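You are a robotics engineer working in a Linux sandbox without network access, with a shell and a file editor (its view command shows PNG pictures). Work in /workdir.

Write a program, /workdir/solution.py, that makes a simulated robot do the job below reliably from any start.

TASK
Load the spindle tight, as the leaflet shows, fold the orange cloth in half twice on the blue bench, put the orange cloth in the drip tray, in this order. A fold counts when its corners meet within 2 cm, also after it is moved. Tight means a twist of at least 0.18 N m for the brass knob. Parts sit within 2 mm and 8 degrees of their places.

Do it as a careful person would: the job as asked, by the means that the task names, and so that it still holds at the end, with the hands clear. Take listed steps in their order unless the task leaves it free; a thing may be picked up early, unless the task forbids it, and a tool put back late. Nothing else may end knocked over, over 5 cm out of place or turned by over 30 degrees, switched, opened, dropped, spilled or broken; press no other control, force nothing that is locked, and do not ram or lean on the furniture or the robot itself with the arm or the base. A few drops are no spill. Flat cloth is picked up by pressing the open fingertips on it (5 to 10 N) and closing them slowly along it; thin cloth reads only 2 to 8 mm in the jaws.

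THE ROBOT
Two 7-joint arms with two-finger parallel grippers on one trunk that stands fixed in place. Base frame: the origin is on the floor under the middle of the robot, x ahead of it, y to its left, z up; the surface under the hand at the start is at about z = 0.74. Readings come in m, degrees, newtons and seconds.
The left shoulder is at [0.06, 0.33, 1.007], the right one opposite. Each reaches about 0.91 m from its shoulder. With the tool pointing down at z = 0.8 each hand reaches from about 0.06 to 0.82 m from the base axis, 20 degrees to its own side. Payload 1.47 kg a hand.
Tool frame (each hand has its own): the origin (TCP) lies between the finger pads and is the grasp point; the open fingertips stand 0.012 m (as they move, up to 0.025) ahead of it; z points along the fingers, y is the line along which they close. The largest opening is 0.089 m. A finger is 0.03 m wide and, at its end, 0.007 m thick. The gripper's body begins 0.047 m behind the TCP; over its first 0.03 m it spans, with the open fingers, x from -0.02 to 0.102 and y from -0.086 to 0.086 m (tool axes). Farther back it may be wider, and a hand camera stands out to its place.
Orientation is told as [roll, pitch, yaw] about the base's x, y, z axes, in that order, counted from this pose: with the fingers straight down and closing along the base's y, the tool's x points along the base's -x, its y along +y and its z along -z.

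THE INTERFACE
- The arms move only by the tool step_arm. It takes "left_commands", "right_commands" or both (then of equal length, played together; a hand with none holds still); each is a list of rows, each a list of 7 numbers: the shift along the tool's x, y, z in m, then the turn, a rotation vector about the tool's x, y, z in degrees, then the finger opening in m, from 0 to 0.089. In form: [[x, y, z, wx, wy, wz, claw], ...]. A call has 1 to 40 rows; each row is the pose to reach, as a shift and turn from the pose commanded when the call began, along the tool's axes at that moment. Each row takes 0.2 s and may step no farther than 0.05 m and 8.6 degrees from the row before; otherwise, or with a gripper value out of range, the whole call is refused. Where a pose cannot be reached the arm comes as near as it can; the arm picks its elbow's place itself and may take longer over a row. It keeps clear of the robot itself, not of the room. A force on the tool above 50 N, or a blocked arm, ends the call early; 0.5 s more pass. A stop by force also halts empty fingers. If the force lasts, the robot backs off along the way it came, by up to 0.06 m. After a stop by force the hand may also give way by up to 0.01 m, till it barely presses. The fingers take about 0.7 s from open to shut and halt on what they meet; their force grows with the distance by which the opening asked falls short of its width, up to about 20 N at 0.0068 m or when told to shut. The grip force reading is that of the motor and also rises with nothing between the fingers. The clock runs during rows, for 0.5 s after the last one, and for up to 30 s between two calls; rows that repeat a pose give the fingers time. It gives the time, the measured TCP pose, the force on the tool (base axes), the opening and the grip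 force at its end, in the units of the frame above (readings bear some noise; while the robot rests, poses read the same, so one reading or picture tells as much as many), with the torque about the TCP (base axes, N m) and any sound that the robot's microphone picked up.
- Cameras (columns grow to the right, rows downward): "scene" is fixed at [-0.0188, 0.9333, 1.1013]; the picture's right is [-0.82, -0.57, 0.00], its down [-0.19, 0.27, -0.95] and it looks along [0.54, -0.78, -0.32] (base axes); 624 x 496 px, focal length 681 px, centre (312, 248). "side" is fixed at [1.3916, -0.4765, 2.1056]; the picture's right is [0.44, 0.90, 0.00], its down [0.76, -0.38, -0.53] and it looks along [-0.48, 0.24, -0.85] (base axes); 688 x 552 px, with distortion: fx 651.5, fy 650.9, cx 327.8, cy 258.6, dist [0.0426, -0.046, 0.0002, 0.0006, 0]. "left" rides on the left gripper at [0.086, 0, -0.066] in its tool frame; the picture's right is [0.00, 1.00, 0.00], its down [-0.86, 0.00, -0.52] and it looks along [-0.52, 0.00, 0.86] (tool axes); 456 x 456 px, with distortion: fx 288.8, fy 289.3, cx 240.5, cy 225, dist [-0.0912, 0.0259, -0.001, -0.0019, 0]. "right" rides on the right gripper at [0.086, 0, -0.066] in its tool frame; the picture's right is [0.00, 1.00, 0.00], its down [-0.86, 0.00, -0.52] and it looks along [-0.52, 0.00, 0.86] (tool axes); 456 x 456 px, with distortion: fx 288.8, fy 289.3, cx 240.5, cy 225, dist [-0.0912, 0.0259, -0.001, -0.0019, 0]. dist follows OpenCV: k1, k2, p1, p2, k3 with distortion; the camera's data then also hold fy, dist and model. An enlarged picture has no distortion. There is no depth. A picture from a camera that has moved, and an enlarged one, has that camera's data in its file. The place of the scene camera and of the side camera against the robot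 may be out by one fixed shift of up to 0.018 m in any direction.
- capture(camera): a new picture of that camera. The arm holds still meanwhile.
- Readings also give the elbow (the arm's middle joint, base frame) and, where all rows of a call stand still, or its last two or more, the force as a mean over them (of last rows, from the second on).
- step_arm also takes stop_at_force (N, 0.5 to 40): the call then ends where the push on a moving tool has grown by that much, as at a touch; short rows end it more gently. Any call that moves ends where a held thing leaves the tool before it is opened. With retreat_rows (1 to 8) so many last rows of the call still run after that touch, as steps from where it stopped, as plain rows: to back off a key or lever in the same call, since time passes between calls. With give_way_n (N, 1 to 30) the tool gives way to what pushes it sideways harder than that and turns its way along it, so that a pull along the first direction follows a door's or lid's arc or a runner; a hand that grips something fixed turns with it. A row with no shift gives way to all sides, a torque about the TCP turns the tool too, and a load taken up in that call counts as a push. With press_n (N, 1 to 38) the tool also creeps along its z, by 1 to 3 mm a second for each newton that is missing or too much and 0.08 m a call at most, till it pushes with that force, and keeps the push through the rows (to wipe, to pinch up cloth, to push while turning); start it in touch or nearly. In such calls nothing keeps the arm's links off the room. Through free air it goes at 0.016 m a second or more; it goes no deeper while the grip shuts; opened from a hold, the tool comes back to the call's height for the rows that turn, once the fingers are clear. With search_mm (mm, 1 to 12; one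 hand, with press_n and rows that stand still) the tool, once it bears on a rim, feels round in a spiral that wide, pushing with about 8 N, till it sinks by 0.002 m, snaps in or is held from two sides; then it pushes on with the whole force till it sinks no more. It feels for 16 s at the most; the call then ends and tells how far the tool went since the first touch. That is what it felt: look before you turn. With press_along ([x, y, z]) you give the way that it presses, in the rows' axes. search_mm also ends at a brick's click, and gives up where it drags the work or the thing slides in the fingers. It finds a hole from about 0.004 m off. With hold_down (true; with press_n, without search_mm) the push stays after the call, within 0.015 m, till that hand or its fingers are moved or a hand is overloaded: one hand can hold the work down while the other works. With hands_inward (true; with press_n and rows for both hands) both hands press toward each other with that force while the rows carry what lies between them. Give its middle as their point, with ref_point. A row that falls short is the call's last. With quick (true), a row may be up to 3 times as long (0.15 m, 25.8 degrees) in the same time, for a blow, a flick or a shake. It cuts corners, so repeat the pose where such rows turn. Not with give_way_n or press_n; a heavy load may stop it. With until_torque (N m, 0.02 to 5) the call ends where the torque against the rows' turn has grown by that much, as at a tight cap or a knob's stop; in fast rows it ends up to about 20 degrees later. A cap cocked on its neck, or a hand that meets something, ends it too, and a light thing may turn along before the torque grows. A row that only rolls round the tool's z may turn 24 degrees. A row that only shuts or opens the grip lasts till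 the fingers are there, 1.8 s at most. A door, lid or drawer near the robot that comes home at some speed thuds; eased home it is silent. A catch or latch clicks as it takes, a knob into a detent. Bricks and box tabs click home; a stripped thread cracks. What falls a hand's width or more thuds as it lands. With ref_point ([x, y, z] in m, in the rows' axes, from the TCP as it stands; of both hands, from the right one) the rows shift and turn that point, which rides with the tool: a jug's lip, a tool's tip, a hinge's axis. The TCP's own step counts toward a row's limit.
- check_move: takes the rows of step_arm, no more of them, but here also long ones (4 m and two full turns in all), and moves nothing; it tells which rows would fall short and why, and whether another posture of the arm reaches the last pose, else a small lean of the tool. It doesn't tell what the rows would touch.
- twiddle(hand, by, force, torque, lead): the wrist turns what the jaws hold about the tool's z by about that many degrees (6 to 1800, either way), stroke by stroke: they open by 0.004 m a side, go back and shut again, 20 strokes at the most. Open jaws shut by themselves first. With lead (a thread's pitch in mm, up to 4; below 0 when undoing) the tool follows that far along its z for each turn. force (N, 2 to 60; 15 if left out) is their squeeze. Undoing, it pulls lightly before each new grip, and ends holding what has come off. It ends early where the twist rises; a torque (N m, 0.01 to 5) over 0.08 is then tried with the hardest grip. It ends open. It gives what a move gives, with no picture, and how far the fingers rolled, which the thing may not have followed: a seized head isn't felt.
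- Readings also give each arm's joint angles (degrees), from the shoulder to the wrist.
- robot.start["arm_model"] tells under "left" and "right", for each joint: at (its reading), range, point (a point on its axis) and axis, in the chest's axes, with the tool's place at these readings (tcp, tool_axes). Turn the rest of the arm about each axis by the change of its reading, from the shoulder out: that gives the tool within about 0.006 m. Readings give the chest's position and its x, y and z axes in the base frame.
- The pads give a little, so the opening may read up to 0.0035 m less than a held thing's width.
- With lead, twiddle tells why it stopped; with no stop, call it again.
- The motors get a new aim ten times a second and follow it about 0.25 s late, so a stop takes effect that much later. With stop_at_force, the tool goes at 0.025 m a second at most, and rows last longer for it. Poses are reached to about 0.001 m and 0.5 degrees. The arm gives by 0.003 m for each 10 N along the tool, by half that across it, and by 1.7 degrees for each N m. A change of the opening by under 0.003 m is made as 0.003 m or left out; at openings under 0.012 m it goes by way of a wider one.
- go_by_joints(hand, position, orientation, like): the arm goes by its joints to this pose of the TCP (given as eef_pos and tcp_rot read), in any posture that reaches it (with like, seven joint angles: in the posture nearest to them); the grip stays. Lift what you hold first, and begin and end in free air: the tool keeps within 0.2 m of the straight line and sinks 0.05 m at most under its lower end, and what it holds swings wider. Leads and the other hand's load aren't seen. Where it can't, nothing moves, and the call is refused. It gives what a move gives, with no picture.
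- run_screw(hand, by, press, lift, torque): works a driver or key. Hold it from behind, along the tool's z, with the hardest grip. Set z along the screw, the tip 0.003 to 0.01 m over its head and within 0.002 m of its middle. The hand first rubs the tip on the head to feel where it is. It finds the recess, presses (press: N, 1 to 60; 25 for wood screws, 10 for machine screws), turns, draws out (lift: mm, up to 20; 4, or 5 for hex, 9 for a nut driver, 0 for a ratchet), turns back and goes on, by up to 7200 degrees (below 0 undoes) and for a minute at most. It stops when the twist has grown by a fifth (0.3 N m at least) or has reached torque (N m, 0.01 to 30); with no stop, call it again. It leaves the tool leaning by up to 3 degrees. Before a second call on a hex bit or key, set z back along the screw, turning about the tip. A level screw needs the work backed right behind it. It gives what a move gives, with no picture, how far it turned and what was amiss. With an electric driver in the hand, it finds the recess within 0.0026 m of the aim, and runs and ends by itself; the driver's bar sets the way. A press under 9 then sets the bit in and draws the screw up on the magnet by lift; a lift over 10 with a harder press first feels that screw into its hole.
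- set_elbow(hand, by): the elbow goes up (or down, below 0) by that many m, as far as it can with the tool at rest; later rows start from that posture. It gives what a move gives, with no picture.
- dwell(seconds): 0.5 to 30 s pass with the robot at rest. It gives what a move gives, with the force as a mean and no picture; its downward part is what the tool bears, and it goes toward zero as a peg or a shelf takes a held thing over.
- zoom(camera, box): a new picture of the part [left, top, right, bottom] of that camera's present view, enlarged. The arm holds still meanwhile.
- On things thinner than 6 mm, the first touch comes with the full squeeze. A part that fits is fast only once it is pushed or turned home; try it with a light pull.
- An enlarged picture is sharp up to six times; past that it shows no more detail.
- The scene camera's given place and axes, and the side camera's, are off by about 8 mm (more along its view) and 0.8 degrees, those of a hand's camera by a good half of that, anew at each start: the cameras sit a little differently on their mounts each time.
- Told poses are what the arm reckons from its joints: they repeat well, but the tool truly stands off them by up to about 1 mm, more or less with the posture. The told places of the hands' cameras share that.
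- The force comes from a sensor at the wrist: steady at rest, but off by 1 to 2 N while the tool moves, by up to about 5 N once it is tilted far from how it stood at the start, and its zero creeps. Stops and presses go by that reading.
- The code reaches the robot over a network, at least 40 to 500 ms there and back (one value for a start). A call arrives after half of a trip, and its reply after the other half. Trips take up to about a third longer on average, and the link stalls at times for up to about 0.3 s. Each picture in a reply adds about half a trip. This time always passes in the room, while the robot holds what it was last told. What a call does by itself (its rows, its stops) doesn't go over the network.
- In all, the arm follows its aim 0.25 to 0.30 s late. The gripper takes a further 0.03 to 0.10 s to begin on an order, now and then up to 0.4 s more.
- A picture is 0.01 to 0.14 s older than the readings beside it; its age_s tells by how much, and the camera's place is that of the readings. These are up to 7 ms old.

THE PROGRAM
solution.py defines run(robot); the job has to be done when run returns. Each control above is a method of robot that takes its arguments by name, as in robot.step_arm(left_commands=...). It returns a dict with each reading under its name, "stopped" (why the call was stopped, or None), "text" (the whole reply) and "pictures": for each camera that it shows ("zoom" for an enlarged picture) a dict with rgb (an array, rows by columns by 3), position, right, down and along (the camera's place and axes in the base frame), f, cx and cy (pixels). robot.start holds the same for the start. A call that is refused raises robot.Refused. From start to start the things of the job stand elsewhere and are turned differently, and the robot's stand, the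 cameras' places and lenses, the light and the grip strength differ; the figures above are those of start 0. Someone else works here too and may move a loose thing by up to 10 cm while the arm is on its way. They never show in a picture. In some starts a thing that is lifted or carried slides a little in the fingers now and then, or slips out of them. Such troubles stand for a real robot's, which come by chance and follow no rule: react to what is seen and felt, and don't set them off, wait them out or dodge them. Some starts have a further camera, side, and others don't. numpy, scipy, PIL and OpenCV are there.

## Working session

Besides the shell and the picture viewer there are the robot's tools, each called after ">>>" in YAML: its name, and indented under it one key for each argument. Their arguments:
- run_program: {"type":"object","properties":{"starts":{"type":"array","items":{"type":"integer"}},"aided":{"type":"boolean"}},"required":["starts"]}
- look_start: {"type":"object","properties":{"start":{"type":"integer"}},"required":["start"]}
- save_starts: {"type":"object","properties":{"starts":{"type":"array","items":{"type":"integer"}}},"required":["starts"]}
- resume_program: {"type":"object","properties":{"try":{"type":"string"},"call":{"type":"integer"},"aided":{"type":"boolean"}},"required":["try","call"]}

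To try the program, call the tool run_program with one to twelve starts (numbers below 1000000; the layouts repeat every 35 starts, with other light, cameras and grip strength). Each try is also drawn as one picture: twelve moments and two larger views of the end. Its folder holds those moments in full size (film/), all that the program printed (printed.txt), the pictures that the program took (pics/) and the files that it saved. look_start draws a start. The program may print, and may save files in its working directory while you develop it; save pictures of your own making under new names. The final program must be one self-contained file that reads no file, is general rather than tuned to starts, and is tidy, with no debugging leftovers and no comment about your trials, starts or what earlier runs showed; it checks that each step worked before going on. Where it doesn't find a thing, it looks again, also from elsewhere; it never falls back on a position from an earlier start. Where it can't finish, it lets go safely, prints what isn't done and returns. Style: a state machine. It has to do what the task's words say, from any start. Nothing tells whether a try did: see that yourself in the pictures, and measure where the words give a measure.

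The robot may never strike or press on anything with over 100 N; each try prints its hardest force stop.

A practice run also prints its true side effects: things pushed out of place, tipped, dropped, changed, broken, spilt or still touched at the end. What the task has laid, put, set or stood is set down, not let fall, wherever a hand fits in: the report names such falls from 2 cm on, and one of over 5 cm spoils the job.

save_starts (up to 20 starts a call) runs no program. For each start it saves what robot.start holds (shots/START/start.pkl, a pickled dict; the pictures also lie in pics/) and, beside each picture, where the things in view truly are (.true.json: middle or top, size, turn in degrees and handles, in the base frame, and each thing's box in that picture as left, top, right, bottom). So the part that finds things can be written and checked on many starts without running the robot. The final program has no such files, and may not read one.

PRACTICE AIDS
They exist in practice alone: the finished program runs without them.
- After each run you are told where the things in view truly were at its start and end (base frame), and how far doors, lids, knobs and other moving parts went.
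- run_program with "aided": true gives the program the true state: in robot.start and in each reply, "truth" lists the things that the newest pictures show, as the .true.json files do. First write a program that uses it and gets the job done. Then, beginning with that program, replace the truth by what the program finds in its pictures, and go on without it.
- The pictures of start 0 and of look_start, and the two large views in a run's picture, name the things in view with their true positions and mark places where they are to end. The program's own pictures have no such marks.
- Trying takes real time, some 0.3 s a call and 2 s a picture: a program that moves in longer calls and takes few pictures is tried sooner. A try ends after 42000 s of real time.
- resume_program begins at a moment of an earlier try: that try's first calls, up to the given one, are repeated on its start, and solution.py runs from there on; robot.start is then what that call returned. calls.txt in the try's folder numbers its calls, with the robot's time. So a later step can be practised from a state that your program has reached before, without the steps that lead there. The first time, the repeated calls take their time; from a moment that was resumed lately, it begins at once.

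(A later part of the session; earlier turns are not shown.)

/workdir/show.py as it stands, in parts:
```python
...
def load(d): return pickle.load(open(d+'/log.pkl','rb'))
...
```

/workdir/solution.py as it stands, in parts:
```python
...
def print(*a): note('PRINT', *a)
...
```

>>> resume_program:
  try: "088_start370"
  call: 260
  aided: true

```text
start 370: the program ran to its end; ended at 533 s after 18 calls; force stops 0; side effects: none; picture: runs/099_start370/film.png
truly, at the start (base frame, m): dipping spindle middle [0.682, 0.153, 0.795], turned -80.0 degrees; white spacer middle [0.337, 0.172, 0.747], turned -120.0 degrees; large stator middle [0.591, 0.235, 0.75], turned 23.0 degrees; white spacer middle [0.541, 0.46, 0.747], turned 130.0 degrees; medium stator middle [0.485, 0.159, 0.748], turned -96.0 degrees; white spacer middle [0.401, 0.308, 0.747], turned 27.0 degrees; small stator middle [0.488, 0.284, 0.747], turned 22.0 degrees; brass knob middle [0.416, 0.426, 0.751], turned -52.0 degrees; orange cloth middle [0.504, -0.062, 0.741], its own corners [[0.331, 0.053, 0.741], [0.385, -0.231, 0.741], [0.677, -0.176, 0.741], [0.622, 0.102, 0.741]], 100% lying open; blue bench top [0.65, -0.05, 0.74], turned -90.0 degrees; drip tray top [0.613, -0.353, 0.744], turned -77.0 degrees; drip tray middle [0.613, -0.353, 0.75], turned -77.0 degrees
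truly, at the end (base frame, m): dipping spindle middle [0.691, 0.156, 0.795], turned -79.0 degrees; white spacer middle [0.692, 0.156, 0.82], turned -114.0 degrees; large stator middle [0.691, 0.156, 0.772], turned 25.0 degrees; white spacer middle [0.691, 0.156, 0.789], turned 129.0 degrees; medium stator middle [0.691, 0.156, 0.804], turned -95.0 degrees; white spacer middle [0.691, 0.156, 0.755], turned 108.0 degrees; small stator middle [0.692, 0.156, 0.834], turned 34.0 degrees; brass knob middle [0.691, 0.156, 0.853], turned -99.0 degrees; orange cloth middle [0.441, -0.036, 0.747], its own corners [[0.436, 0.032, 0.741], [0.442, 0.024, 0.741], [0.501, 0.041, 0.741], [0.494, 0.046, 0.742]], 28% lying open; blue bench top [0.65, -0.05, 0.74], turned -90.0 degrees; drip tray top [0.613, -0.353, 0.744], turned -77.0 degrees; drip tray middle [0.613, -0.353, 0.75], turned -77.0 degrees; leaflet middle [0.857, 0.155, 0.873], turned -96.0 degrees
```

```bash
cd /workdir; cat runs/099_start370/dbg.txt | cut -c1-250; python3 - <<'E'
import cv2, numpy as np, pickle
rows=[]
L=pickle.load(open(f'/workdir/runs/099_start370/log.pkl','rb'))
for cam in ('left','right'):
    r=[]
    for e in L:
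        if e['cam']!=cam or not e.get('tag'): continue
        im=cv2.imdecode(e['png'],1)[...,::-1]
        im=cv2.resize(im,(380,380),interpolation=cv2.INTER_AREA); cv2.putText(im,f"{cam} {e.get('tag')}",(5,20),0,0.6,(0,255,255),2); r.append(im)
    rows.append(np.hstack(r[:4]))
cv2.imwrite('/tmp/m.png',np.vstack(rows))
E
```

```text
[(array([ 0.3962, -0.0796,  0.7796]), 0.0032, 27.2, [0.3, -18.3, 15.4]), (array([ 0.5145, -0.0476,  0.777 ]), 0.0026, 19.3, [-0.1, 0.0, -164.4])]
low [7.5, 10.1, 12.5, 9.2] [137.6, -134.0, -132.6, 128.8] [-36.0, -36.0, -35.0, -34.0] [3.2, 2.6]
mid [6.8, 10.3, 12.7, 9.2] [137.8, -134.0, -132.6, 127.8] [-40.0, -40.0, -39.0, -38.0] [3.2, 2.6]
hang [-54.6, -52.5, 8.2, 5.1] [-20.3, -23.9, -10.7, 7.8] [-177.0, -176.0, -160.0, -156.0] [3.2, 2.6]
end [-54.1, -50.4, 11.0, 5.6] [162.4, 153.1, 153.8, 160.4] [-149.8, -149.8, -149.8, -148.8] [22.1, 21.8]
seats [] spot errs [0.0, 0.0] time 532.6 pics 12
```

View /tmp/m.png

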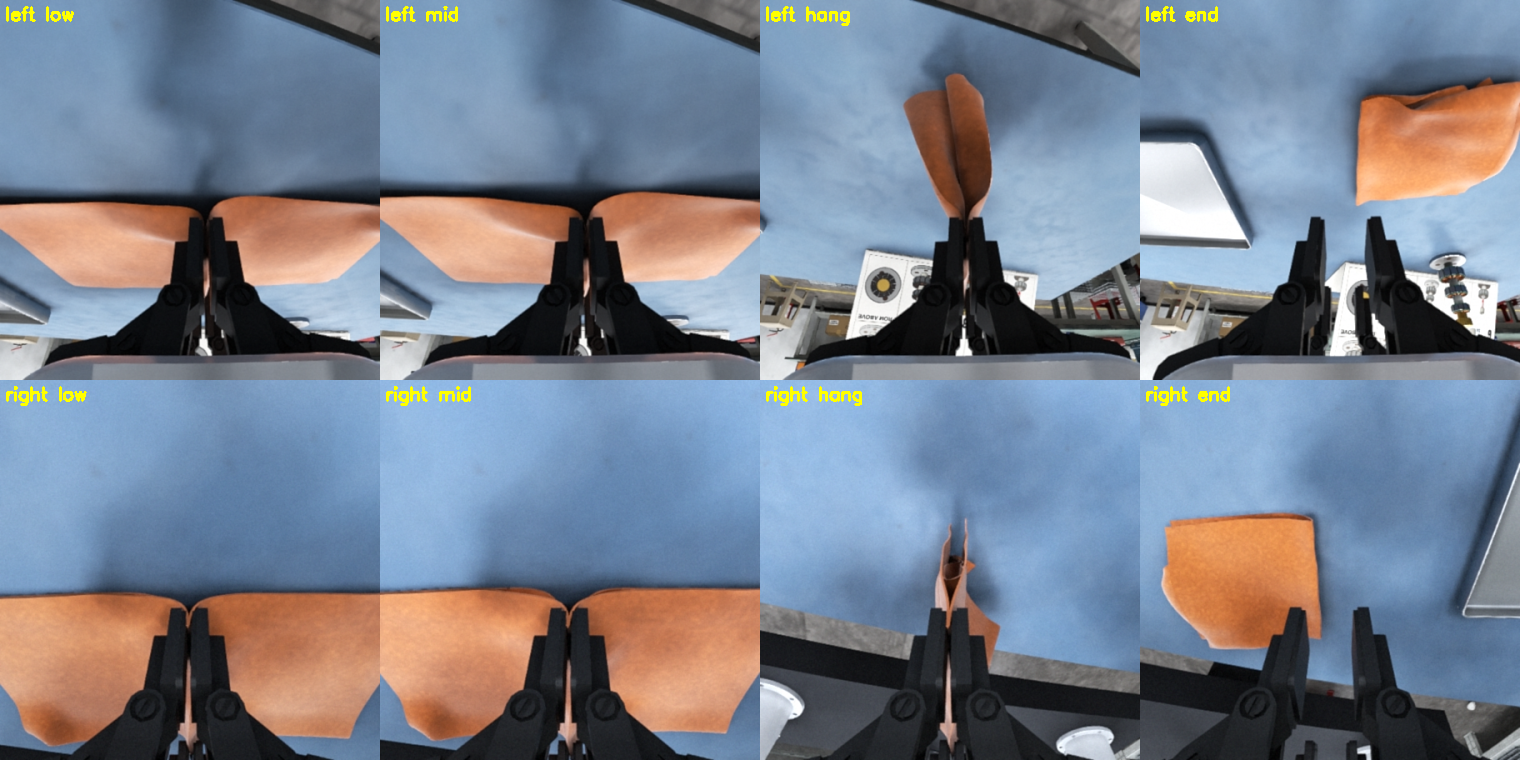

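```bash
cd /workdir && grep -h "^VARIANTS_" runs/079_start1/solution.py runs/075_start*/solution.py | sort -u; python3 - <<'E'
import glob,re
for run in ('075','079'):
  for f in sorted(glob.glob(f'/workdir/runs/{run}_*/dbg.txt')):
    R=[eval(l[2:]) for l in open(f) if l.startswith('V ')]
    if R: print(run, f.split('start')[1][:-8].rjust(3), ' '.join(f"v{r[0]}:{r[2][0]}/{r[2][1]}({r[5][0]},{r[5][1]})" for r in R))
E
```

```text
VARIANTS_ = ['', 'press=16', 'lean=-15,inset=0.028', 'lean=15,inset=0.008', 'press=16,lean=15,inset=0.008', 'ramp=36', 'first=0.02', 'press=16,inset=0.028']
VARIANTS_ = ['rub=0', 'rub=1', 'press=15', 'press=15,inset=0.024']
075 200 v3:3.6/5.3(296,287) v7:3.6/5.3(275,267) v0:4.3/5.0(273,265) v6:4.3/5.6(272,265) v4:4.3/7.3(247,240) v2:4.3/5.3(230,224) v5:4.3/5.0(238,233) v1:3.6/4.3(205,202)
075 201 v2:3.6/4.8(291,283) v6:4.4/6.0(294,286) v7:3.6/6.0(276,268) v5:4.8/5.2(272,265) v1:4.4/5.2(244,237) v0:4.0/4.8(243,237) v4:3.6/4.8(223,219) v3:3.6/4.8(217,217)
075 202 v4:3.3/4.8(276,269) v2:3.9/6.0(266,260) v7:4.5/6.9(240,235) v1:3.9/4.8(211,206) v0:4.8/14.1(212,210) v6:4.8/6.0(242,239) v3:3.9/5.1(239,235) v5:3.9/5.1(241,238)
075 203 v2:3.6/5.2(295,288) v5:5.2/6.5(291,286) v1:6.0/6.5(281,274) v4:4.7/4.7(252,247) v0:3.9/5.2(270,266) v3:3.6/5.7(266,262) v6:3.9/5.7(271,266) v7:6.0/4.7(239,233)
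075 204 v5:3.1/3.5(268,260) v6:3.9/11.7(291,277) v4:3.9/4.3(269,247) v2:3.5/3.9(280,257)
075 205 v0:3.6/5.7(294,286) v5:3.9/6.0(293,285) v7:5.2/5.7(278,270) v3:4.4/4.4(269,263) v2:4.4/5.2(267,261)
075 206 v6:3.5/2.9(288,282) v2:4.4/4.4(294,287) v3:4.0/3.3(293,284) v1:4.0/2.9(274,261) v5:4.4/8.4(289,276) v4:4.4/4.0(270,252) v7:3.3/4.4(240,218)
075 207 v0:4.8/5.8(294,287) v5:3.5/8.3(294,287) v3:3.8/5.1(292,286) v2:3.8/5.1(293,287) v4:6.1/6.1(273,267) v6:5.1/4.8(273,266) v7:4.8/4.8(240,233) v1:4.5/4.8(208,203)
075 209 v7:4.0/4.7(276,270) v4:4.3/4.3(240,235) v2:4.0/4.7(237,232)
075 211 v6:3.6/2.9(285,276) v3:4.8/3.6(289,282) v1:3.6/2.9(275,264) v2:4.0/3.6(279,265)
075 212 v4:3.7/5.3(281,274) v6:4.0/4.3(267,265) v1:4.0/4.3(236,234) v2:4.3/4.7(236,234)
075 214 v1:3.4/4.9(280,272) v0:4.6/4.9(272,266) v4:4.6/4.9(247,241) v7:5.3/4.9(217,211) v5:6.1/14.1(211,209) v2:8.7/8.4(234,232)
079   1 v1:3.2/5.2(295,286) v0:3.6/5.2(294,287) v2:4.0/6.0(278,271) v3:3.6/10.0(269,262)
079  11 v0:4.3/5.2(295,288) v2:4.0/5.9(281,274) v3:3.6/6.5(271,260) v1:4.0/5.2(253,256)
079 111 v2:3.5/5.3(282,275) v0:4.0/6.5(294,287) v1:4.5/6.0(293,287) v3:2.7/4.7(281,265)
079 114 v1:4.7/5.2(294,287) v0:3.6/5.7(294,287) v3:3.6/5.2(277,270) v2:10.9/10.4(276,262)
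079  12 v1:3.2/5.7(294,288) v3:3.5/5.9(281,275) v2:4.1/5.1(266,259) v0:3.5/4.9(274,268)
079 129 v2:3.5/6.1(280,272) v3:3.8/5.8(246,239) v1:3.8/4.8(240,234) v0:3.8/5.1(244,239)
079 138 v0:3.6/5.3(295,287) v3:3.6/4.0(278,269) v1:3.6/4.8(270,263) v2:4.0/7.1(237,232)
079  52 v3:3.7/6.5(282,275) v0:4.8/7.1(271,265) v1:4.8/7.1(268,262) v2:6.8/6.5(255,250)
079  53 v2:3.6/5.3(274,268) v1:4.5/4.8(271,266) v3:4.8/6.4(245,239) v0:3.9/4.8(240,236)
079  61 v3:3.7/6.3(281,275) v2:3.7/5.2(265,258) v1:5.2/5.2(272,265) v0:5.9/6.3(271,264)
079  83 v2:3.2/5.3(276,269) v3:3.2/4.6(254,249) v1:3.2/5.3(267,262) v0:3.8/4.9(271,265)
079  84 v2:3.7/5.3(280,273) v0:3.7/4.8(270,265) v3:4.4/6.0(250,245) v1:4.4/5.5(254,251)
```

```bash
cd /workdir && python3 - <<'E'
import glob,re
for run in ('075','079'):
  for f in sorted(glob.glob(f'/workdir/runs/{run}_*/dbg.txt')):
    R=[eval(l[2:]) for l in open(f) if l.startswith('V ')]
    C=[l for l in open(f) if l.startswith('C ')]
    P=[l.strip() for l in open(f) if l.startswith('pinch')]
    T=[l.split() for l in open(f.replace('dbg','trace'))]
    g=[float(re.search(r'\] (\S+) (\S+) \[',l[l.rindex('] ',0,l.rindex(' [')):]).group(2)) for l in open(f.replace('dbg','trace')) if ' r ' in l]
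    if R: print(run, f.split('start')[1][:-8].rjust(3), P[:1], [[round(x) for x in c[:2]] for c in eval(C[0][2:])], [r[6] for r in R][:4], 'grip', max(g))
E
```

```text
Traceback (most recent call last):
  File "<stdin>", line 9, in <module>
IndexError: list index out of range
```

```bash
cd /workdir && python3 - <<'E'
import glob,re
for run in ('075','079'):
  for f in sorted(glob.glob(f'/workdir/runs/{run}_*/dbg.txt')):
    R=[eval(l[2:]) for l in open(f) if l.startswith('V ')]
    P=[l.strip() for l in open(f) if l.startswith('pinch')]
    g=[float(re.search(r'\] (\S+) (\S+) \[',l).group(2)) for l in open(f.replace('dbg','trace')) if ' r ' in l]
    if R: print(run, f.split('start')[1][:-8].rjust(3), P[:1], R[0][3], R[0][4], [r[6] for r in R][:4], 'grip', max(g), 'far', R[0][2][1])
E
```

```text
075 200 ['pinch [0.0026, 0.0023]'] [298, 290] [265, 257] [-1.7, -1.1, -0.4, -0.3] grip 28.2 far 5.3
075 201 ['pinch [0.0024, 0.0024]'] [298, 289] [263, 255] [-1.9, -1.8, -1.2, -0.1] grip 28.4 far 4.8
075 202 ['pinch [0.0024, 0.0024]'] [298, 291] [267, 260] [-1.4, -0.8, -0.2, 0.3] grip 28.4 far 4.8
075 203 ['pinch [0.0023, 0.0023]'] [298, 291] [264, 256] [-2.2, -1.1, -0.1, -0.7] grip 27.4 far 5.2
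075 204 ['pinch [0.0023, 0.0023]'] [299, 291] [258, 247] [-2.0, 0.0, -2.8, -4.5] grip 24.6 far 3.5
075 205 ['pinch [0.0023, 0.0023]'] [298, 291] [266, 257] [-0.8, -0.7, -0.5, -0.5] grip 21.6 far 5.7
075 206 ['pinch [0.0024, 0.0024]'] [297, 290] [263, 256] [-1.7, -0.4, 0.6, -0.1] grip 28.4 far 2.9
075 207 ['pinch [0.0029, 0.0026]'] [298, 292] [266, 259] [-1.2, -1.6, -0.5, -0.4] grip 28.4 far 5.8
075 209 ['pinch [0.0025, 0.0025]'] [298, 290] [268, 260] [-2.8, -1.2, -0.3] grip 26.7 far 4.7
075 211 ['pinch [0.0024, 0.0024]'] [299, 290] [263, 253] [-4.1, -2.0, -0.8, -1.8] grip 28.3 far 2.9
075 212 ['pinch [0.0028, 0.0025]'] [297, 290] [265, 258] [-2.4, -1.3, 0.3, 0.3] grip 28.0 far 5.3
075 214 ['pinch [0.0023, 0.0023]'] [298, 290] [266, 258] [-1.9, -1.3, -0.2, -0.1] grip 27.2 far 4.9
079   1 ['pinch [0.0023, 0.0023]'] [297, 290] [264, 257] [-2.4, -0.7, -1.1, -0.4] grip 28.1 far 5.2
079  11 ['pinch [0.0023, 0.0023]'] [298, 292] [265, 258] [-0.7, -0.6, -0.4, -1.6] grip 23.3 far 5.2
079 111 ['pinch [0.0025, 0.0025]'] [298, 292] [268, 260] [-1.7, -1.1, -0.5, -0.9] grip 28.5 far 5.3
079 114 ['pinch [0.0023, 0.0023]'] [298, 291] [264, 256] [-1.5, -0.9, -0.8, -0.1] grip 21.9 far 5.2
079  12 ['pinch [0.0024, 0.0024]'] [298, 291] [265, 258] [-1.3, -0.6, 0.0, -0.2] grip 28.4 far 5.7
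079 129 ['pinch [0.0026, 0.0029]'] [297, 289] [268, 259] [-2.2, -1.5, 0.1, 0.1] grip 18.7 far 6.1
079 138 ['pinch [0.0023, 0.0023]'] [297, 290] [265, 256] [-3.0, -1.4, -0.2, 0.2] grip 26.4 far 5.3
079  52 ['pinch [0.0024, 0.0024]'] [298, 291] [268, 260] [-0.8, 0.3, -0.2, 0.3] grip 18.9 far 6.5
079  53 ['pinch [0.0025, 0.0028]'] [299, 292] [267, 261] [-1.3, -0.3, 0.6, 0.2] grip 22.2 far 5.3
079  61 ['pinch [0.0022, 0.0022]'] [298, 291] [268, 261] [-0.8, -0.7, 1.0, 0.0] grip 28.2 far 6.3
079  83 ['pinch [0.0024, 0.0028]'] [297, 292] [267, 260] [-1.5, -0.3, 0.7, 0.9] grip 28.2 far 5.3
079  84 ['pinch [0.0023, 0.0023]'] [297, 290] [267, 260] [-2.4, -0.8, 0.1, 1.1] grip 26.1 far 5.3
```

```bash
cd /workdir && ls && wc -l src/*.py && sed -n 1,80p src/d_job.py
```

```text
__pycache__
bld
dbgs
dev
dump.py
dump.txt
dump2.py
ed.py
fin
keep
l2
l3
last
lc
lf
lg
ls1
lv
lx
m_scene.png
mall
mk
mk2
mk3
mkv.py
mont.py
montn.py
pics
rep
runs
shots
show.py
solution.py
src
start0
tr
v.png
v1.png
var
xp
   344 src/a_core.py
   115 src/b_view.py
    43 src/c_aided.py
   269 src/c_vision.py
   763 src/d_job.py
    70 src/old_b_view.py
   388 src/old_d_job.py
     5 src/s_cal.py
     7 src/s_cloth.py
    11 src/s_dur.py
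     4 src/s_e.py
    31 src/s_exp.py
    46 src/s_inset.py
     5 src/s_knob.py
    30 src/s_lay.py
    18 src/s_lay2.py
    31 src/s_lie.py
    20 src/s_pinch.py
    28 src/s_pinch2.py
    32 src/s_pinch3.py
    45 src/s_pinch4.py
     6 src/s_res.py
     1 src/s_res0.py
    12 src/s_res3.py
     8 src/s_res4.py
    16 src/s_res5.py
    14 src/s_res6.py
    23 src/s_res7.py
    20 src/s_res8.py
     1 src/s_spec.py
     4 src/s_v.py
    82 src/z_dev.py
  2492 total


# ---------------------------------------------------------------------------------------------
# The job
# ---------------------------------------------------------------------------------------------

# Where the left hand looks from: the point under its gaze, its lean and its turn from the shoulder.
OUTLOOKS = (((0.56, 0.25), -31, 180), ((0.36, 0.25), -12, 180), ((0.62, 0.02), -31, 180),
            ((0.52, 0.44), -22, 180), ((0.36, 0.34), -31, 100), ((0.36, -0.02), -12, 180),
            ((0.36, 0.18), -31, 260), ((0.56, -0.22), -31, 180))
# The ways to pinch two layers at their loose edges, in turn: how far in, how hard, what openings count.
EDGE_PINCHES = ((0.016, 13, (0.0038, 0.008)), (0.026, 15, (0.0035, 0.008)),
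                (0.015, 18, (0.0036, 0.008)), (0.022, 15, (0.003, 0.013)))
PART_SETBACKS, CLOTH_SETBACKS = 24, 10      # the most in a row, with no progress between them
CARRYING_STEP = 0.022               # per row
GAP = 0.016                         # how much wider than a part the fingers open round it
YAWS = np.arange(0.0, 360.0, 10.0)
RAISING_LEAN = -58.0                # tips a fallen part up far enough for it to settle on its foot
HOLDING_LEAN = -64.0                # keeps the hand on the spindle's foot under the other hand
LOW_REACH = 0.46                    # a hand that leans so far gets no nearer to its shoulder


class Job:
    """A state machine: each state does one step, checks it and returns the next state."""

    def __init__(self, robot):
        self.arms = Arms(robot)
        self.eyes = Eyes(self.arms)
        self.calibrated = False
        self.views, self.loose, self.spindle, self.leaflet = [], [], None, None
        self.held, self.loaded, self.tight = None, 0, False
        self.cloth = Cloth(np.array([0.48, -0.07, BENCH]), 0.0, CLOTH_SIDE, CLOTH_SIDE)
        self.folds, self.stowed, self.setbacks = 0, False, 0

    def run(self):
        state, best = self.wake, (0, False, 0)
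        while state:
            try:
                state = state()
            except (Trouble, ValueError) as trouble:
                print(f'{state.__name__}: {trouble}')
                state = self.recover
            progress = (self.loaded, self.tight, self.folds)
            if progress > best:
                self.setbacks, best = 0, progress
            if state == self.recover:
                self.setbacks += 1
                if self.setbacks > (CLOTH_SETBACKS if self.tight else PART_SETBACKS):
                    state = self.give_up

    def next_step(self):
        if not self.calibrated:
            return self.calibrate
        if self.held:
            return self.put_down
        if self.loaded < len(STACK):
            return self.feel_stack if STACK[self.loaded] in self.missing() else self.fetch
        return self.hold_base

    def recover(self):
        self.free_hands()
        if self.held and self.views:
            return self.put_down
        return self.inspect_cloth if self.tight else self.survey

    def give_up(self):
        """Lifts the hands clear, stands a held part on the bench and tells what is left to do."""
        for step in (self.free_hands, self.survey, self.put_down):
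            try:
                step()
            except (Trouble, ValueError) as trouble:
                print(f'letting go: {trouble}')
            if not self.held:
                break
        missing = [(self.tight, 'the spindle is not loaded tight'),
                   (self.folds == 2, 'the cloth is not folded twice'),
                   (self.stowed, 'the cloth is not in the drip tray')]
        print('Not done: ' + '; '.join(text for done, text in missing if not done) + '.')

    # ----- moving about -----
```

```bash
cd /workdir && sed -n 560,900p src/d_job.py
```

```text
                self.held, self.loaded = None, len(STACK)
                arms.grip(LEFT, 0.04)
                return self.screw_down
        raise Trouble('the knob does not take the thread')

    def twiddle(self, angle, torque, force):
        """Turns the knob in; tells whether the twist rose to `torque`."""
        arms, place = self.arms, self.spindle.place
        arms.go(LEFT, Pose.placing([0.0, 0.0, finger_reach(2 * KNOB.radius)], at(place, SHAFT_TIP + 0.006),
                                   arms.azimuth(LEFT, place) + 280, 0.0, 0.04))
        reply = arms.call('twiddle', hand=LEFT, by=angle, torque=torque, force=force, lead=THREAD_PITCH_MM)
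        arms.take_reading(LEFT)
        return 'rose to the torque' in (reply['stopped'] or '')

    def screw_down(self):
        arms = self.arms
        if not (any(self.twiddle(1000, 0.1, 15) for _ in range(4))
                and any(self.twiddle(120, 0.21, 60) for _ in range(2))):
            raise Trouble('the knob does not come tight')
        self.twiddle(120, 0.3, 60)
        top = Pose.tips(at(self.spindle.place, self.stack_top), arms.aim[LEFT].yaw, 0.0, 0.006)
        arms.go(LEFT, top.opened(0.04).moved(UP * 0.018), top.moved(UP * 0.012), hold=3)
        if not arms.touch_down(LEFT, top):
            raise Trouble('the knob is stuck short of the stack')
        note('knob top', arms.point(LEFT)[2] - top.point[2])
        self.tight = True
        arms.go(LEFT, self.above(arms.aim[LEFT], TRAVEL + 0.03))
        self.leave_low()
        self.spot(self.spindle)
        return self.inspect_cloth

    # ----- folding the cloth -----

    def inspect_cloth(self):
        """Looks at the cloth and tells from its outline how far the folding has got."""
        stages = (((1, 1), self.fold_once), ((0.5, 1), self.fold_again), ((0.5, 0.5), self.stow))
        for lean in (-CAMERA_TILT, -22.0, -12.0):
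            near = self.cloth.middle
            view = self.overlook(LEFT, near - 0.05 * direction(self.arms.azimuth(LEFT, near)), lean)
            cloth = find_cloth(view, near, 0.002 * 2 ** self.folds)
            tag(view, 'cloth', cloth=cloth and tuple(cloth))
            if cloth:
                self.cloth, self.views = cloth, [view]
                for folds, (shares, step) in enumerate(stages):
                    if cloth.measures(*shares) and np.linalg.norm(cloth.middle - near) < 0.08:
                        self.folds = folds
                        return step
        raise Trouble('the cloth does not lie squarely')

    def rub(self, goals, press):
        """Slides the pressed fingers along the cloth. The hands rock a little, for an even pace."""
        paths = {hand: [self.arms.aim[hand].toward(goal, row / 12)._replace(yaw=goal.yaw + 0.4 * (row % 2))
                        for row in range(1, 13)] for hand, goal in goals.items()}
        if self.arms.play(paths, hold=2, press_n=press):
            self.arms.play({hand: [goal] for hand, goal in goals.items()}, hold=2)

    def pinch(self, poses, press, limits, shift=np.zeros(3)):
        """Presses the open fingers on the cloth, shuts them slowly along it and lifts it a little.

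        With one pleat of all the layers between its fingers, a hand's opening reads within its `limits`.
        """
        arms = self.arms
        for hand in sorted(poses):
            self.travel(hand, poses[hand])
        for hand, pose in poses.items():
            arms.settle(hand, pose.moved(UP * 0.03))
            margin = (0.006 if hand == LEFT else 0.015) + 0.003 * self.setbacks
            if cloth_has_moved(self.views[0], self.eyes.look(hand), margin, 0.014 * self.folds):
                raise Trouble('the cloth is not where it was')
        if arms.play({hand: [pose.moved(UP * 0.012)] for hand, pose in poses.items()}, stop_at_force=6):
            raise Trouble('the fingers met something')
        arms.play({hand: [arms.aim[hand]] for hand in poses}, hold=6, press_n=press)
        shut = {hand: arms.aim[hand].moved(shift).opened(0.0) for hand in poses}
        self.rub(shut, press)
        for _ in range(3):
            if not arms.play({hand: [shut[hand].moved(UP * 0.019)] for hand in poses}, step=0.02, hold=2):
                break
        for hand in poses:
            arms.take_reading(hand)
        note('pinch', [arms.width(hand) for hand in poses])
        if not all(least < arms.width(hand) < most for hand, (least, most) in zip(poses, limits)):
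            arms.play({hand: [shut[hand].moved(UP * 0.003)] for hand in poses}, step=0.01)
            arms.play({hand: [arms.aim[hand]] for hand in poses}, hold=3, press_n=press)
            arms.play({hand: [arms.aim[hand].moved(-shift).opened(pose.width)] for hand, pose in poses.items()},
                      ramp=8, hold=2, press_n=press)
            raise Trouble('the fingers did not catch all the layers of the cloth')

    def drape(self, grips, way, stations, width=0.0, **options):
        """Takes the hands through (distance along `way`, height) stations, counted from `grips`."""
        self.arms.sweep({hand: [pose.moved(way * far + UP * high).opened(width) for far, high in stations]
                         for hand, pose in grips.items()}, **options)

    def fold_once(self):
        """Lifts the cloth by its middle line, so that it hangs double, and lays it down that way."""
        arms, cloth = self.arms, self.cloth
        grips = {}
        for hand, side in SIDE.items():
            near_edge = cloth.middle + cloth.left * side * (cloth.width / 2 - 0.014)
            middle, length = cloth_across(self.views[0], near_edge, cloth.yaw)
            if abs(length - CLOTH_SIDE) > 0.015:
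                raise Trouble('an edge of the cloth is hidden or rucked')
            pose = Pose.tips(middle - cloth.ahead * 0.0015, cloth.yaw + 90 * side, 0.0, 0.04)
            grips[hand] = arms.wound(hand, pose)
        self.pinch(grips, 7, [(0.0012, 0.009)] * 2)
        way, crease = -cloth.ahead, np.clip(cloth.middle[0] - 0.41, 0.03, 0.13)
        grips = {hand: pose.moved(way * crease + cloth.left * SIDE[hand] * 0.003)
                 for hand, pose in grips.items()}
        self.drape(grips, way, [(-crease, 0.153)], step=0.02)
        self.drape(grips, way, [(-0.178, 0.155)], step=0.02, hold=2)
        self.drape(grips, way, [(-0.158, 0.132), (-0.104, 0.117), (-0.044, 0.057), (0.0, 0.005)], step=0.012)
        self.drape(grips, way, [(0.01, 0.005), (0.03, 0.008)], width=0.02, ramp=3)
        arms.sweep({hand: [self.above(arms.aim[hand].opened(0.03))] for hand in grips})
        self.travel(RIGHT, self.park(RIGHT))
        self.cloth = cloth._replace(middle=cloth.middle + way * (crease - 0.05))
        return self.inspect_cloth

    def fold_again(self):
        """The same across the strip. The far hand pinches at the open edge to catch both layers."""
        def feasibility(plan):
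            poses = [(hand, pose.moved(way * far + UP * high)) for hand, pose in plan[0].items()
                     for far, high in ((0.0, 0.0), (plan[1] - 0.14, 0.16), (plan[1] + 0.075, 0.15))]
            return sum(arms.reaches(hand, pose) and self.clearance(pose) > 0.01 for hand, pose in poses)

        arms, cloth, way = self.arms, self.cloth, -self.cloth.left
        edge = cloth.middle + cloth.ahead * cloth.length / 2 + cloth.left * 0.004
        inset, press, limits = EDGE_PINCHES[self.setbacks % len(EDGE_PINCHES)]
        poses = (Pose.tips(edge - cloth.ahead * 0.147, cloth.yaw, 18.0, 0.04),
                 Pose.tips(edge - cloth.ahead * inset, cloth.yaw + 180, 0.0, 0.04))
        roles = [{hand: arms.wound(hand, pose) for hand, pose in zip(hands, poses)}
                 for hands in ((LEFT, RIGHT), (RIGHT, LEFT))]
        grips, shift = max(product(roles, (0.0, 0.03, 0.06)), key=feasibility)
        note('plan', list(grips), shift, feasibility((grips, shift)))
        self.pinch(grips, press, [(0.0026, 0.009), limits])
        self.drape(grips, way, [(0.0, 0.157)], step=0.02)
        grips = {hand: pose.moved(way * shift) for hand, pose in grips.items()}
        self.drape(grips, way, [(-0.14, 0.157)], step=0.02, hold=3)
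        self.drape(grips, way, [(-0.12, 0.132), (-0.066, 0.117), (-0.006, 0.057), (0.035, 0.012)], step=0.012)
        self.drape(grips, way, [(0.035, 0.012)], width=0.022, hold=1)
        self.drape(grips, way, [(0.065, 0.022), (0.065, 0.13)], width=0.022, step=0.015, hold=1)
        self.travel(RIGHT, self.park(RIGHT))
        self.cloth = cloth._replace(middle=cloth.middle + way * (shift - 0.025))
        return self.inspect_cloth

    def see_tray(self):
        near = np.array([0.5, -0.42, BENCH])
        for lean in (-CAMERA_TILT, -22.0, -12.0):
            view = self.overlook(RIGHT, near - [0.04, 0.0, 0.0], lean)
            tray = find_tray(view, near)
            tag(view, 'tray', tray=tray)
            if tray and np.linalg.norm(tray[0] - near) < 0.12:
                return tray
            near = tray[0] if tray else near
        raise Trouble('the drip tray is nowhere to be seen')

    def stow(self):
        """Draws the folded cloth by its crease over the tray's rim."""
        arms, cloth = self.arms, self.cloth
        self.travel(LEFT, self.park(LEFT))
        centre, turn = self.see_tray()
        left, yaw = cloth.left, cloth.yaw + 180
        start = cloth.middle - left * (cloth.width / 2 - 0.027)
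        grip = arms.wound(RIGHT, Pose.tips(start - left * 0.02, yaw, 0.0, 0.04))
        self.pinch({RIGHT: grip}, 4, [(0.0038, 0.009)], left * 0.02)
        way = direction(turn - 90)
        end = centre + way * 0.05
        pull = 0.4 * np.linalg.norm(end - start)
        knots = np.array([start, start - left * pull * 0.5, end - way * pull * 1.3, end])
        path = []
        for t in np.linspace(0, 1, 12):
            point = np.array([(1 - t) ** 3, 3 * (1 - t) ** 2 * t, 3 * (1 - t) * t * t, t ** 3]) @ knots
            path.append(arms.wound(RIGHT, Pose.tips(at(point, BENCH + min(0.048, 0.024 + t * 0.6)),
                                                    yaw + (turn + 180 - yaw) * min(1, 1.5 * t), 0.0, 0.0)))
        arms.go(RIGHT, *path, step=0.015)
        down = Pose.tips(at(end + way * 0.01, BENCH + 0.018), path[-1].yaw, 0.0, 0.0)
        arms.go(RIGHT, down, step=0.01)
        arms.grip(RIGHT, 0.03)
        arms.go(RIGHT, down.opened(0.03).moved(way * 0.02 + UP * 0.02))
        self.cloth = cloth._replace(middle=centre)
        return self.inspect_tray

    def inspect_tray(self):
        near = self.cloth.middle
        view = self.overlook(RIGHT, near - 0.04 * direction(self.arms.azimuth(RIGHT, near)))
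        tray, cloth = find_tray(view, near), find_cloth(view, near, 0.012)
        tag(view, 'cloth', cloth=cloth and tuple(cloth), tray=tray)
        if not (tray and cloth):
            raise Trouble('the cloth is not to be seen in the tray')
        self.cloth = cloth
        corners = np.array([cloth.middle + cloth.ahead * cloth.length * a + cloth.left * cloth.width * b
                            for a, b in product((-0.5, 0.5), repeat=2)])
        sides = np.array([direction(tray[1]), direction(tray[1] + 90)])
        note('in tray', np.abs((corners - tray[0]) @ sides.T).max())
        if np.abs((corners - tray[0]) @ sides.T).max() > TRAY_SIDE / 2:
            raise Trouble('the cloth hangs over the rim of the tray')
        self.stowed = True
        if not cloth.measures(0.5, 0.5, 0.014):
            self.folds = 0
            return self.give_up
        print('The spindle is loaded tight and the folded cloth lies in the drip tray.')
        return None


def run(robot):
    Job(robot).run()
```

```bash
cd /workdir && cat src/a_core.py
```

```text
"""Loads the dipping spindle, folds the orange cloth twice and lays it in the drip tray.

Lengths are in metres, angles in degrees, places in the base frame unless said otherwise.
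"""
from contextlib import suppress
from functools import cached_property, partial
from itertools import product
from typing import NamedTuple

import cv2
import numpy as np
from scipy.optimize import least_squares
from scipy.spatial.distance import cdist
from scipy.spatial.transform import Rotation

# ---------------------------------------------------------------------------------------------
# The things of the job
# ---------------------------------------------------------------------------------------------

LEFT, RIGHT = 'left', 'right'
SIDE = {LEFT: 1, RIGHT: -1}
UP = np.array([0.0, 0.0, 1.0])
BENCH = 0.74
SHAFT_TIP = BENCH + 0.110
TRAVEL = SHAFT_TIP + 0.04           # fingertips at this height clear all but the leaflet
LEAFLET_WIDTH, LEAFLET_HEIGHT, LEAFLET_DEPTH, LEAFLET_LEAN = 0.42, 0.265, 0.2, 30.0
TRAY_SIDE, TRAY_HEIGHT = 0.225, 0.02
THREAD_PITCH_MM = 1.25
KNOB_NECK_RADIUS, KNOB_NECK_HEIGHT = 0.008, 0.011
KNOB_SLOPE = 0.45                   # of its axis, when it lies on both its head and its neck
CLOTH_SIDE = 0.292


class Kind(NamedTuple):
    """A round thing. Standing, it shows round edges of the radii `rings`, at least this clearly."""
    name: str
    radius: float
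    height: float
    rings: tuple
    clarity: float = 0.55


DISC = Kind('spindle', 0.035, 0.008, (0.035,), 0.33)
SPACER = Kind('spacer', 0.008, 0.014, (0.0042, 0.0084))
LARGE = Kind('large stator', 0.024, 0.020, (0.0041, 0.0086))
MEDIUM = Kind('medium stator', 0.020, 0.017, (0.0041, 0.0086))
SMALL = Kind('small stator', 0.016, 0.015, (0.0041, 0.0086))
KNOB = Kind('knob', 0.013, 0.023, (0.0121,), 0.63)
STATORS = (LARGE, MEDIUM, SMALL)
KINDS = (DISC, SPACER, *STATORS, KNOB)
STACK = (SPACER, LARGE, SPACER, MEDIUM, SPACER, SMALL, KNOB)     # the leaflet's order


class Thing:
    """A round thing, where it was last seen, and the way its axis points from foot to top."""

    def __init__(self, kind, place, axis=UP):
        self.kind, self.place, self.axis = kind, at(place, BENCH), axis
        self.way_from_cloth = None

    @property
    def stands(self):
        return self.axis[2] > 0.5

    @property
    def lies(self):
        return abs(self.axis[2]) < 0.5

    @property
    def height(self):
        return 2 * self.kind.radius if self.lies else self.kind.height

    @property
    def centre(self):
        return self.place + UP * self.height / 2


class Hold(NamedTuple):
    """A part in the left hand: its foot in the tool's frame, and the lean that has that lowest."""
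    kind: Kind
    width: float
    foot: np.ndarray
    lean: float
    fit_to_load: bool


class Trouble(Exception):
    """A step did not work out."""


# ---------------------------------------------------------------------------------------------
# Geometry of the hand
# ---------------------------------------------------------------------------------------------

CAMERA_PLACE = np.array([0.086, 0.0, -0.066])
CAMERA_TILT = 31.1
LONGEST_REACH = 0.638               # from the shoulder to the wrist


def at(point, z):
    return np.array([point[0], point[1], z])


def unit(vector):
    return vector / np.linalg.norm(vector)


def heading(vector):
    return np.degrees(np.arctan2(vector[1], vector[0]))


def direction(angle):
    return np.array([np.cos(np.radians(angle)), np.sin(np.radians(angle)), 0.0])


def tool_axes(roll, pitch, yaw):
    turn = Rotation.from_euler('xyz', [roll, pitch, yaw], degrees=True)
    return turn.as_matrix() @ np.diag([-1.0, 1.0, -1.0])


def finger_reach(width):
    """How far the fingertips stand ahead of the TCP; they swing on 55 mm links."""
    return np.sqrt(0.055 ** 2 - (width / 2 - 0.009) ** 2) - 0.030


class Pose(NamedTuple):
    """TCP and opening. At yaw 0 the camera is on the robot's side; lean tips the hand toward it."""
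    point: np.ndarray
    yaw: float
    lean: float
    width: float

    @property
    def axes(self):
        return tool_axes(0.0, -self.lean, self.yaw)

    @classmethod
    def placing(cls, own, point, yaw, lean, width):
        """The pose that brings `own`, a point in the tool's frame, to `point`."""
        return cls(point - tool_axes(0.0, -lean, yaw) @ own, yaw, lean, width)

    @classmethod
    def tips(cls, point, yaw, lean, width):
        """The pose whose lowest fingertip edge is at `point`."""
        return cls.placing([0.012 * np.sign(lean), 0.0, finger_reach(width)], point, yaw, lean, width)

    def moved(self, shift):
        return self._replace(point=self.point + shift)

    def opened(self, width):
        return self._replace(width=width)

    def toward(self, other, share):
        return Pose(*(a + (b - a) * share for a, b in zip(self, other)))

    def outline(self):
        """Points all over the hand, for clearance checks."""
        half, tip = self.width / 2, finger_reach(self.width)
        boxes = [((-0.015, 0.015), (half, half + 0.008), (tip - 0.012, tip)),
                 ((-0.015, 0.015), (half, half + 0.016), (tip - 0.040, tip - 0.012)),
                 ((-0.015, 0.015), (0.0, half + 0.030), (-0.047, tip - 0.040)),
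                 ((-0.020, 0.020), (0.0, 0.080), (-0.077, -0.047)),
                 ((-0.040, 0.040), (0.0, 0.075), (-0.160, -0.077)),
                 ((-0.060, 0.090), (0.0, 0.020), (-0.140, -0.100)),
                 ((0.070, 0.105), (0.0, 0.015), (-0.100, -0.055)),
                 ((-0.045, 0.045), (0.045, 0.045), (-0.280, -0.160))]
        points = np.vstack([np.mgrid[tuple(slice(a, b, 1j * (2 + (b - a) // 0.009)) for a, b in box)]
                            .reshape(3, -1).T for box in boxes])
        return np.vstack([points, points * [1, -1, 1]]) @ self.axes.T + self.point


# ---------------------------------------------------------------------------------------------
# The arms
# ---------------------------------------------------------------------------------------------

class Arms:
    """Plays paths of poses and keeps track of what each arm was last told."""

    def __init__(self, robot):
        self.robot, self.reply = robot, robot.start
        self.shoulder, self.aim, self.aim_axes = {}, {}, {}
        for hand in (LEFT, RIGHT):
            self.shoulder[hand] = np.add(robot.start['chest position'],
                                         robot.start['arm_model'][hand]['point'][0])
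            self.aim[hand] = Pose(self.point(hand), 0.0, 0.0, min(self.width(hand), 0.089))
            self.take_reading(hand)

    def call(self, name, **arguments):
        try:
            reply = getattr(self.robot, name)(**arguments)
        except self.robot.Refused as refusal:
            raise Trouble(f'{name} was refused') from refusal
        if 'left_eef_pos' in reply:
            self.reply = reply
        return reply

    def point(self, hand):
        return np.array(self.reply[hand + '_eef_pos'], float)

    def axes(self, hand):
        return tool_axes(*self.reply[hand + '_tcp_rot'])

    def width(self, hand):
        return self.reply[hand + '_gripper_width']

    def lift_force(self, hand):
        return self.reply[hand + '_wrist_force'][2]

    def azimuth(self, hand, point):
        return heading(np.subtract(point[:2], self.shoulder[hand][:2]))

    def wound(self, hand, pose):
        """The same pose, its yaw counted within the one full turn that the last joint allows."""
        stop = self.azimuth(hand, pose.point)
        return pose._replace(yaw=stop + (pose.yaw - stop) % 360)

    def turn(self, hand, pose):
        return (pose.yaw - self.azimuth(hand, pose.point)) % 360

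    def wrist(self, hand, pose):
        along = pose.axes[:, 2]
        flange = pose.point - 0.247 * along
        outward = direction(self.azimuth(hand, flange))
        return flange - 0.076 * unit(outward - (outward @ along) * along)

    def reaches(self, hand, pose):
        """Whether the pose keeps off a stretched or folded arm, a straight wrist and the last joint's stops."""
        turn = self.turn(hand, pose)
        return (0.19 < np.linalg.norm(self.wrist(hand, pose) - self.shoulder[hand]) < LONGEST_REACH
                and 14 < turn < 346 and (pose.lean > -35 or abs(turn - 180) > 50))

    def drawn_in(self, hand, pose):
        """The pose, brought toward the shoulder as far as it takes to keep the arm from stretching."""
        out = self.wrist(hand, pose) - self.shoulder[hand]
        return pose.moved(-unit(at(out, 0.0)) * max(0.0, np.linalg.norm(out) - LONGEST_REACH))

    def take_reading(self, hand):
        """Takes the measured pose for the commanded one."""
        point, axes = self.point(hand), self.axes(hand)
        near = self.azimuth(hand, point) + 180 + SIDE[hand] * self.reply[hand + '_joint angles'][6]
        yaw = near + (heading(axes[:, 1]) - 90 - near + 180) % 360 - 180
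        lean = heading([-axes[2, 2], axes[:, 2] @ direction(yaw)])
        self.aim[hand], self.aim_axes[hand] = Pose(point, yaw, lean, self.aim[hand].width), axes

    def error(self, hand, pose):
        turn = Rotation.from_matrix(self.axes(hand).T @ pose.axes).magnitude()
        return np.linalg.norm(self.point(hand) - pose.point), np.degrees(turn)

    def play(self, paths, step=0.04, ramp=0, hold=0, **options):
        """Moves the hands through their waypoints together; returns why it stopped early, or None.

        A row covers `step` at most. With `ramp`, each leg takes so many rows and the fingers move
        evenly over them; `hold` repeats the last pose.
        """
        tracks = [{hand: self.aim[hand] for hand in paths}]
        for goals in zip(*paths.values()):
            legs = {hand: (tracks[-1][hand], goal) for hand, goal in zip(paths, goals)}
            count = int(np.ceil(max(max(np.linalg.norm(b.point - a.point) / step, ramp, 1,
                                        np.hypot(b.yaw - a.yaw, b.lean - a.lean) / 7.5)
                                    for a, b in legs.values())))
            tracks += [{hand: (a if ramp else a.opened(b.width)).toward(b, row / count)
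                        for hand, (a, b) in legs.items()} for row in range(1, count + 1)]
        tracks = tracks[1:] + tracks[-1:] * hold
        turns = any(abs(row[hand].yaw - self.aim[hand].yaw) > 150 for row in tracks for hand in row)
        size = 20 if turns else 40
        for first in range(0, len(tracks), size):
            stopped = self._send(tracks[first:first + size], options)
            if stopped:
                return stopped
        return None

    def _send(self, rows, options):
        commands = {}
        for hand in rows[0]:
            origin, back = self.aim[hand].point, self.aim_axes[hand].T
            commands[hand + '_commands'] = [
                [*(back @ (row[hand].point - origin)).tolist(),
                 *Rotation.from_matrix(back @ row[hand].axes).as_rotvec(degrees=True).tolist(),
                 float(row[hand].width)] for row in rows]
        stopped = self.call('step_arm', **commands, **options)['stopped']
        for hand in rows[0]:
            pose = rows[-1][hand]
            if stopped:
                pose = min((row[hand] for row in rows[::-1]),
                           key=lambda pose: np.dot(self.error(hand, pose), [1, 0.001]))
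            if stopped or 'press_n' in options:
                pose = pose._replace(point=self.point(hand))
            self.aim[hand], self.aim_axes[hand] = pose, pose.axes
        return stopped

    def move(self, hand, *poses, **options):
        return self.play({hand: poses}, **options)

    def sweep(self, paths, **options):
        """Plays paths that have to be run to their end, whatever a resting hand says of its grip."""
        for remainder in (paths, {hand: [poses[-1]] * 2 for hand, poses in paths.items()}):
            stopped = self.play(remainder, **options)
            if stopped and ('held thing' not in stopped or any(f'{hand} hand' in stopped for hand in paths)):
                raise Trouble(stopped)
            errors = np.array([self.error(hand, poses[-1]) for hand, poses in paths.items()])
            if (errors < [0.01, 3]).all():
                return
        for hand in paths:
            self.take_reading(hand)
        raise Trouble('an arm fell short')

    def go(self, hand, *poses, **options):
        self.sweep({hand: poses}, **options)

    def settle(self, hand, pose):
        """Goes to a pose in free air and takes out what is left of the error."""
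        self.go(hand, pose, hold=1)
        distance, turn = self.error(hand, pose)
        if distance > 0.0005 or turn > 0.5:
            self.take_reading(hand)
            self.go(hand, pose, hold=1)

    def touch_down(self, hand, pose):
        """Goes down till it touches; tells whether that is at the pose. An early stop is tried again."""
        for _ in range(3):
            self.move(hand, pose.moved(-UP * 0.006), stop_at_force=3)
            if self.point(hand)[2] < pose.point[2] + 0.0035:
                break
        return abs(self.point(hand)[2] - pose.point[2]) < 0.0035

    def grip(self, hand, width):
        for _ in range(3):
            if not self.move(hand, self.aim[hand].opened(width)):
                return

    def swing(self, hand, pose, wrist=80):
        """Goes by the joints to a pose high in free air, into the posture with the elbow up."""
        pose = self.wound(hand, pose)
        azimuth = self.azimuth(hand, pose.point)
        roll = np.clip(pose.yaw - azimuth - 180, -170, 170)
        like = [-SIDE[hand] * azimuth, 0, 0, 120, 0, wrist, SIDE[hand] * roll]
        for goal in (pose, pose.moved(UP * 0.04), pose.moved(UP * 0.08)):
            with suppress(Trouble):
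                self.call('go_by_joints', hand=hand, position=goal.point.tolist(),
                          orientation=[0.0, float(-goal.lean), float((goal.yaw + 180) % 360 - 180)],
                          like=[float(angle) for angle in like])
                self.aim[hand], self.aim_axes[hand] = goal.opened(self.aim[hand].width), goal.axes
                return
        raise Trouble(f'the {hand} arm finds no way round')
```

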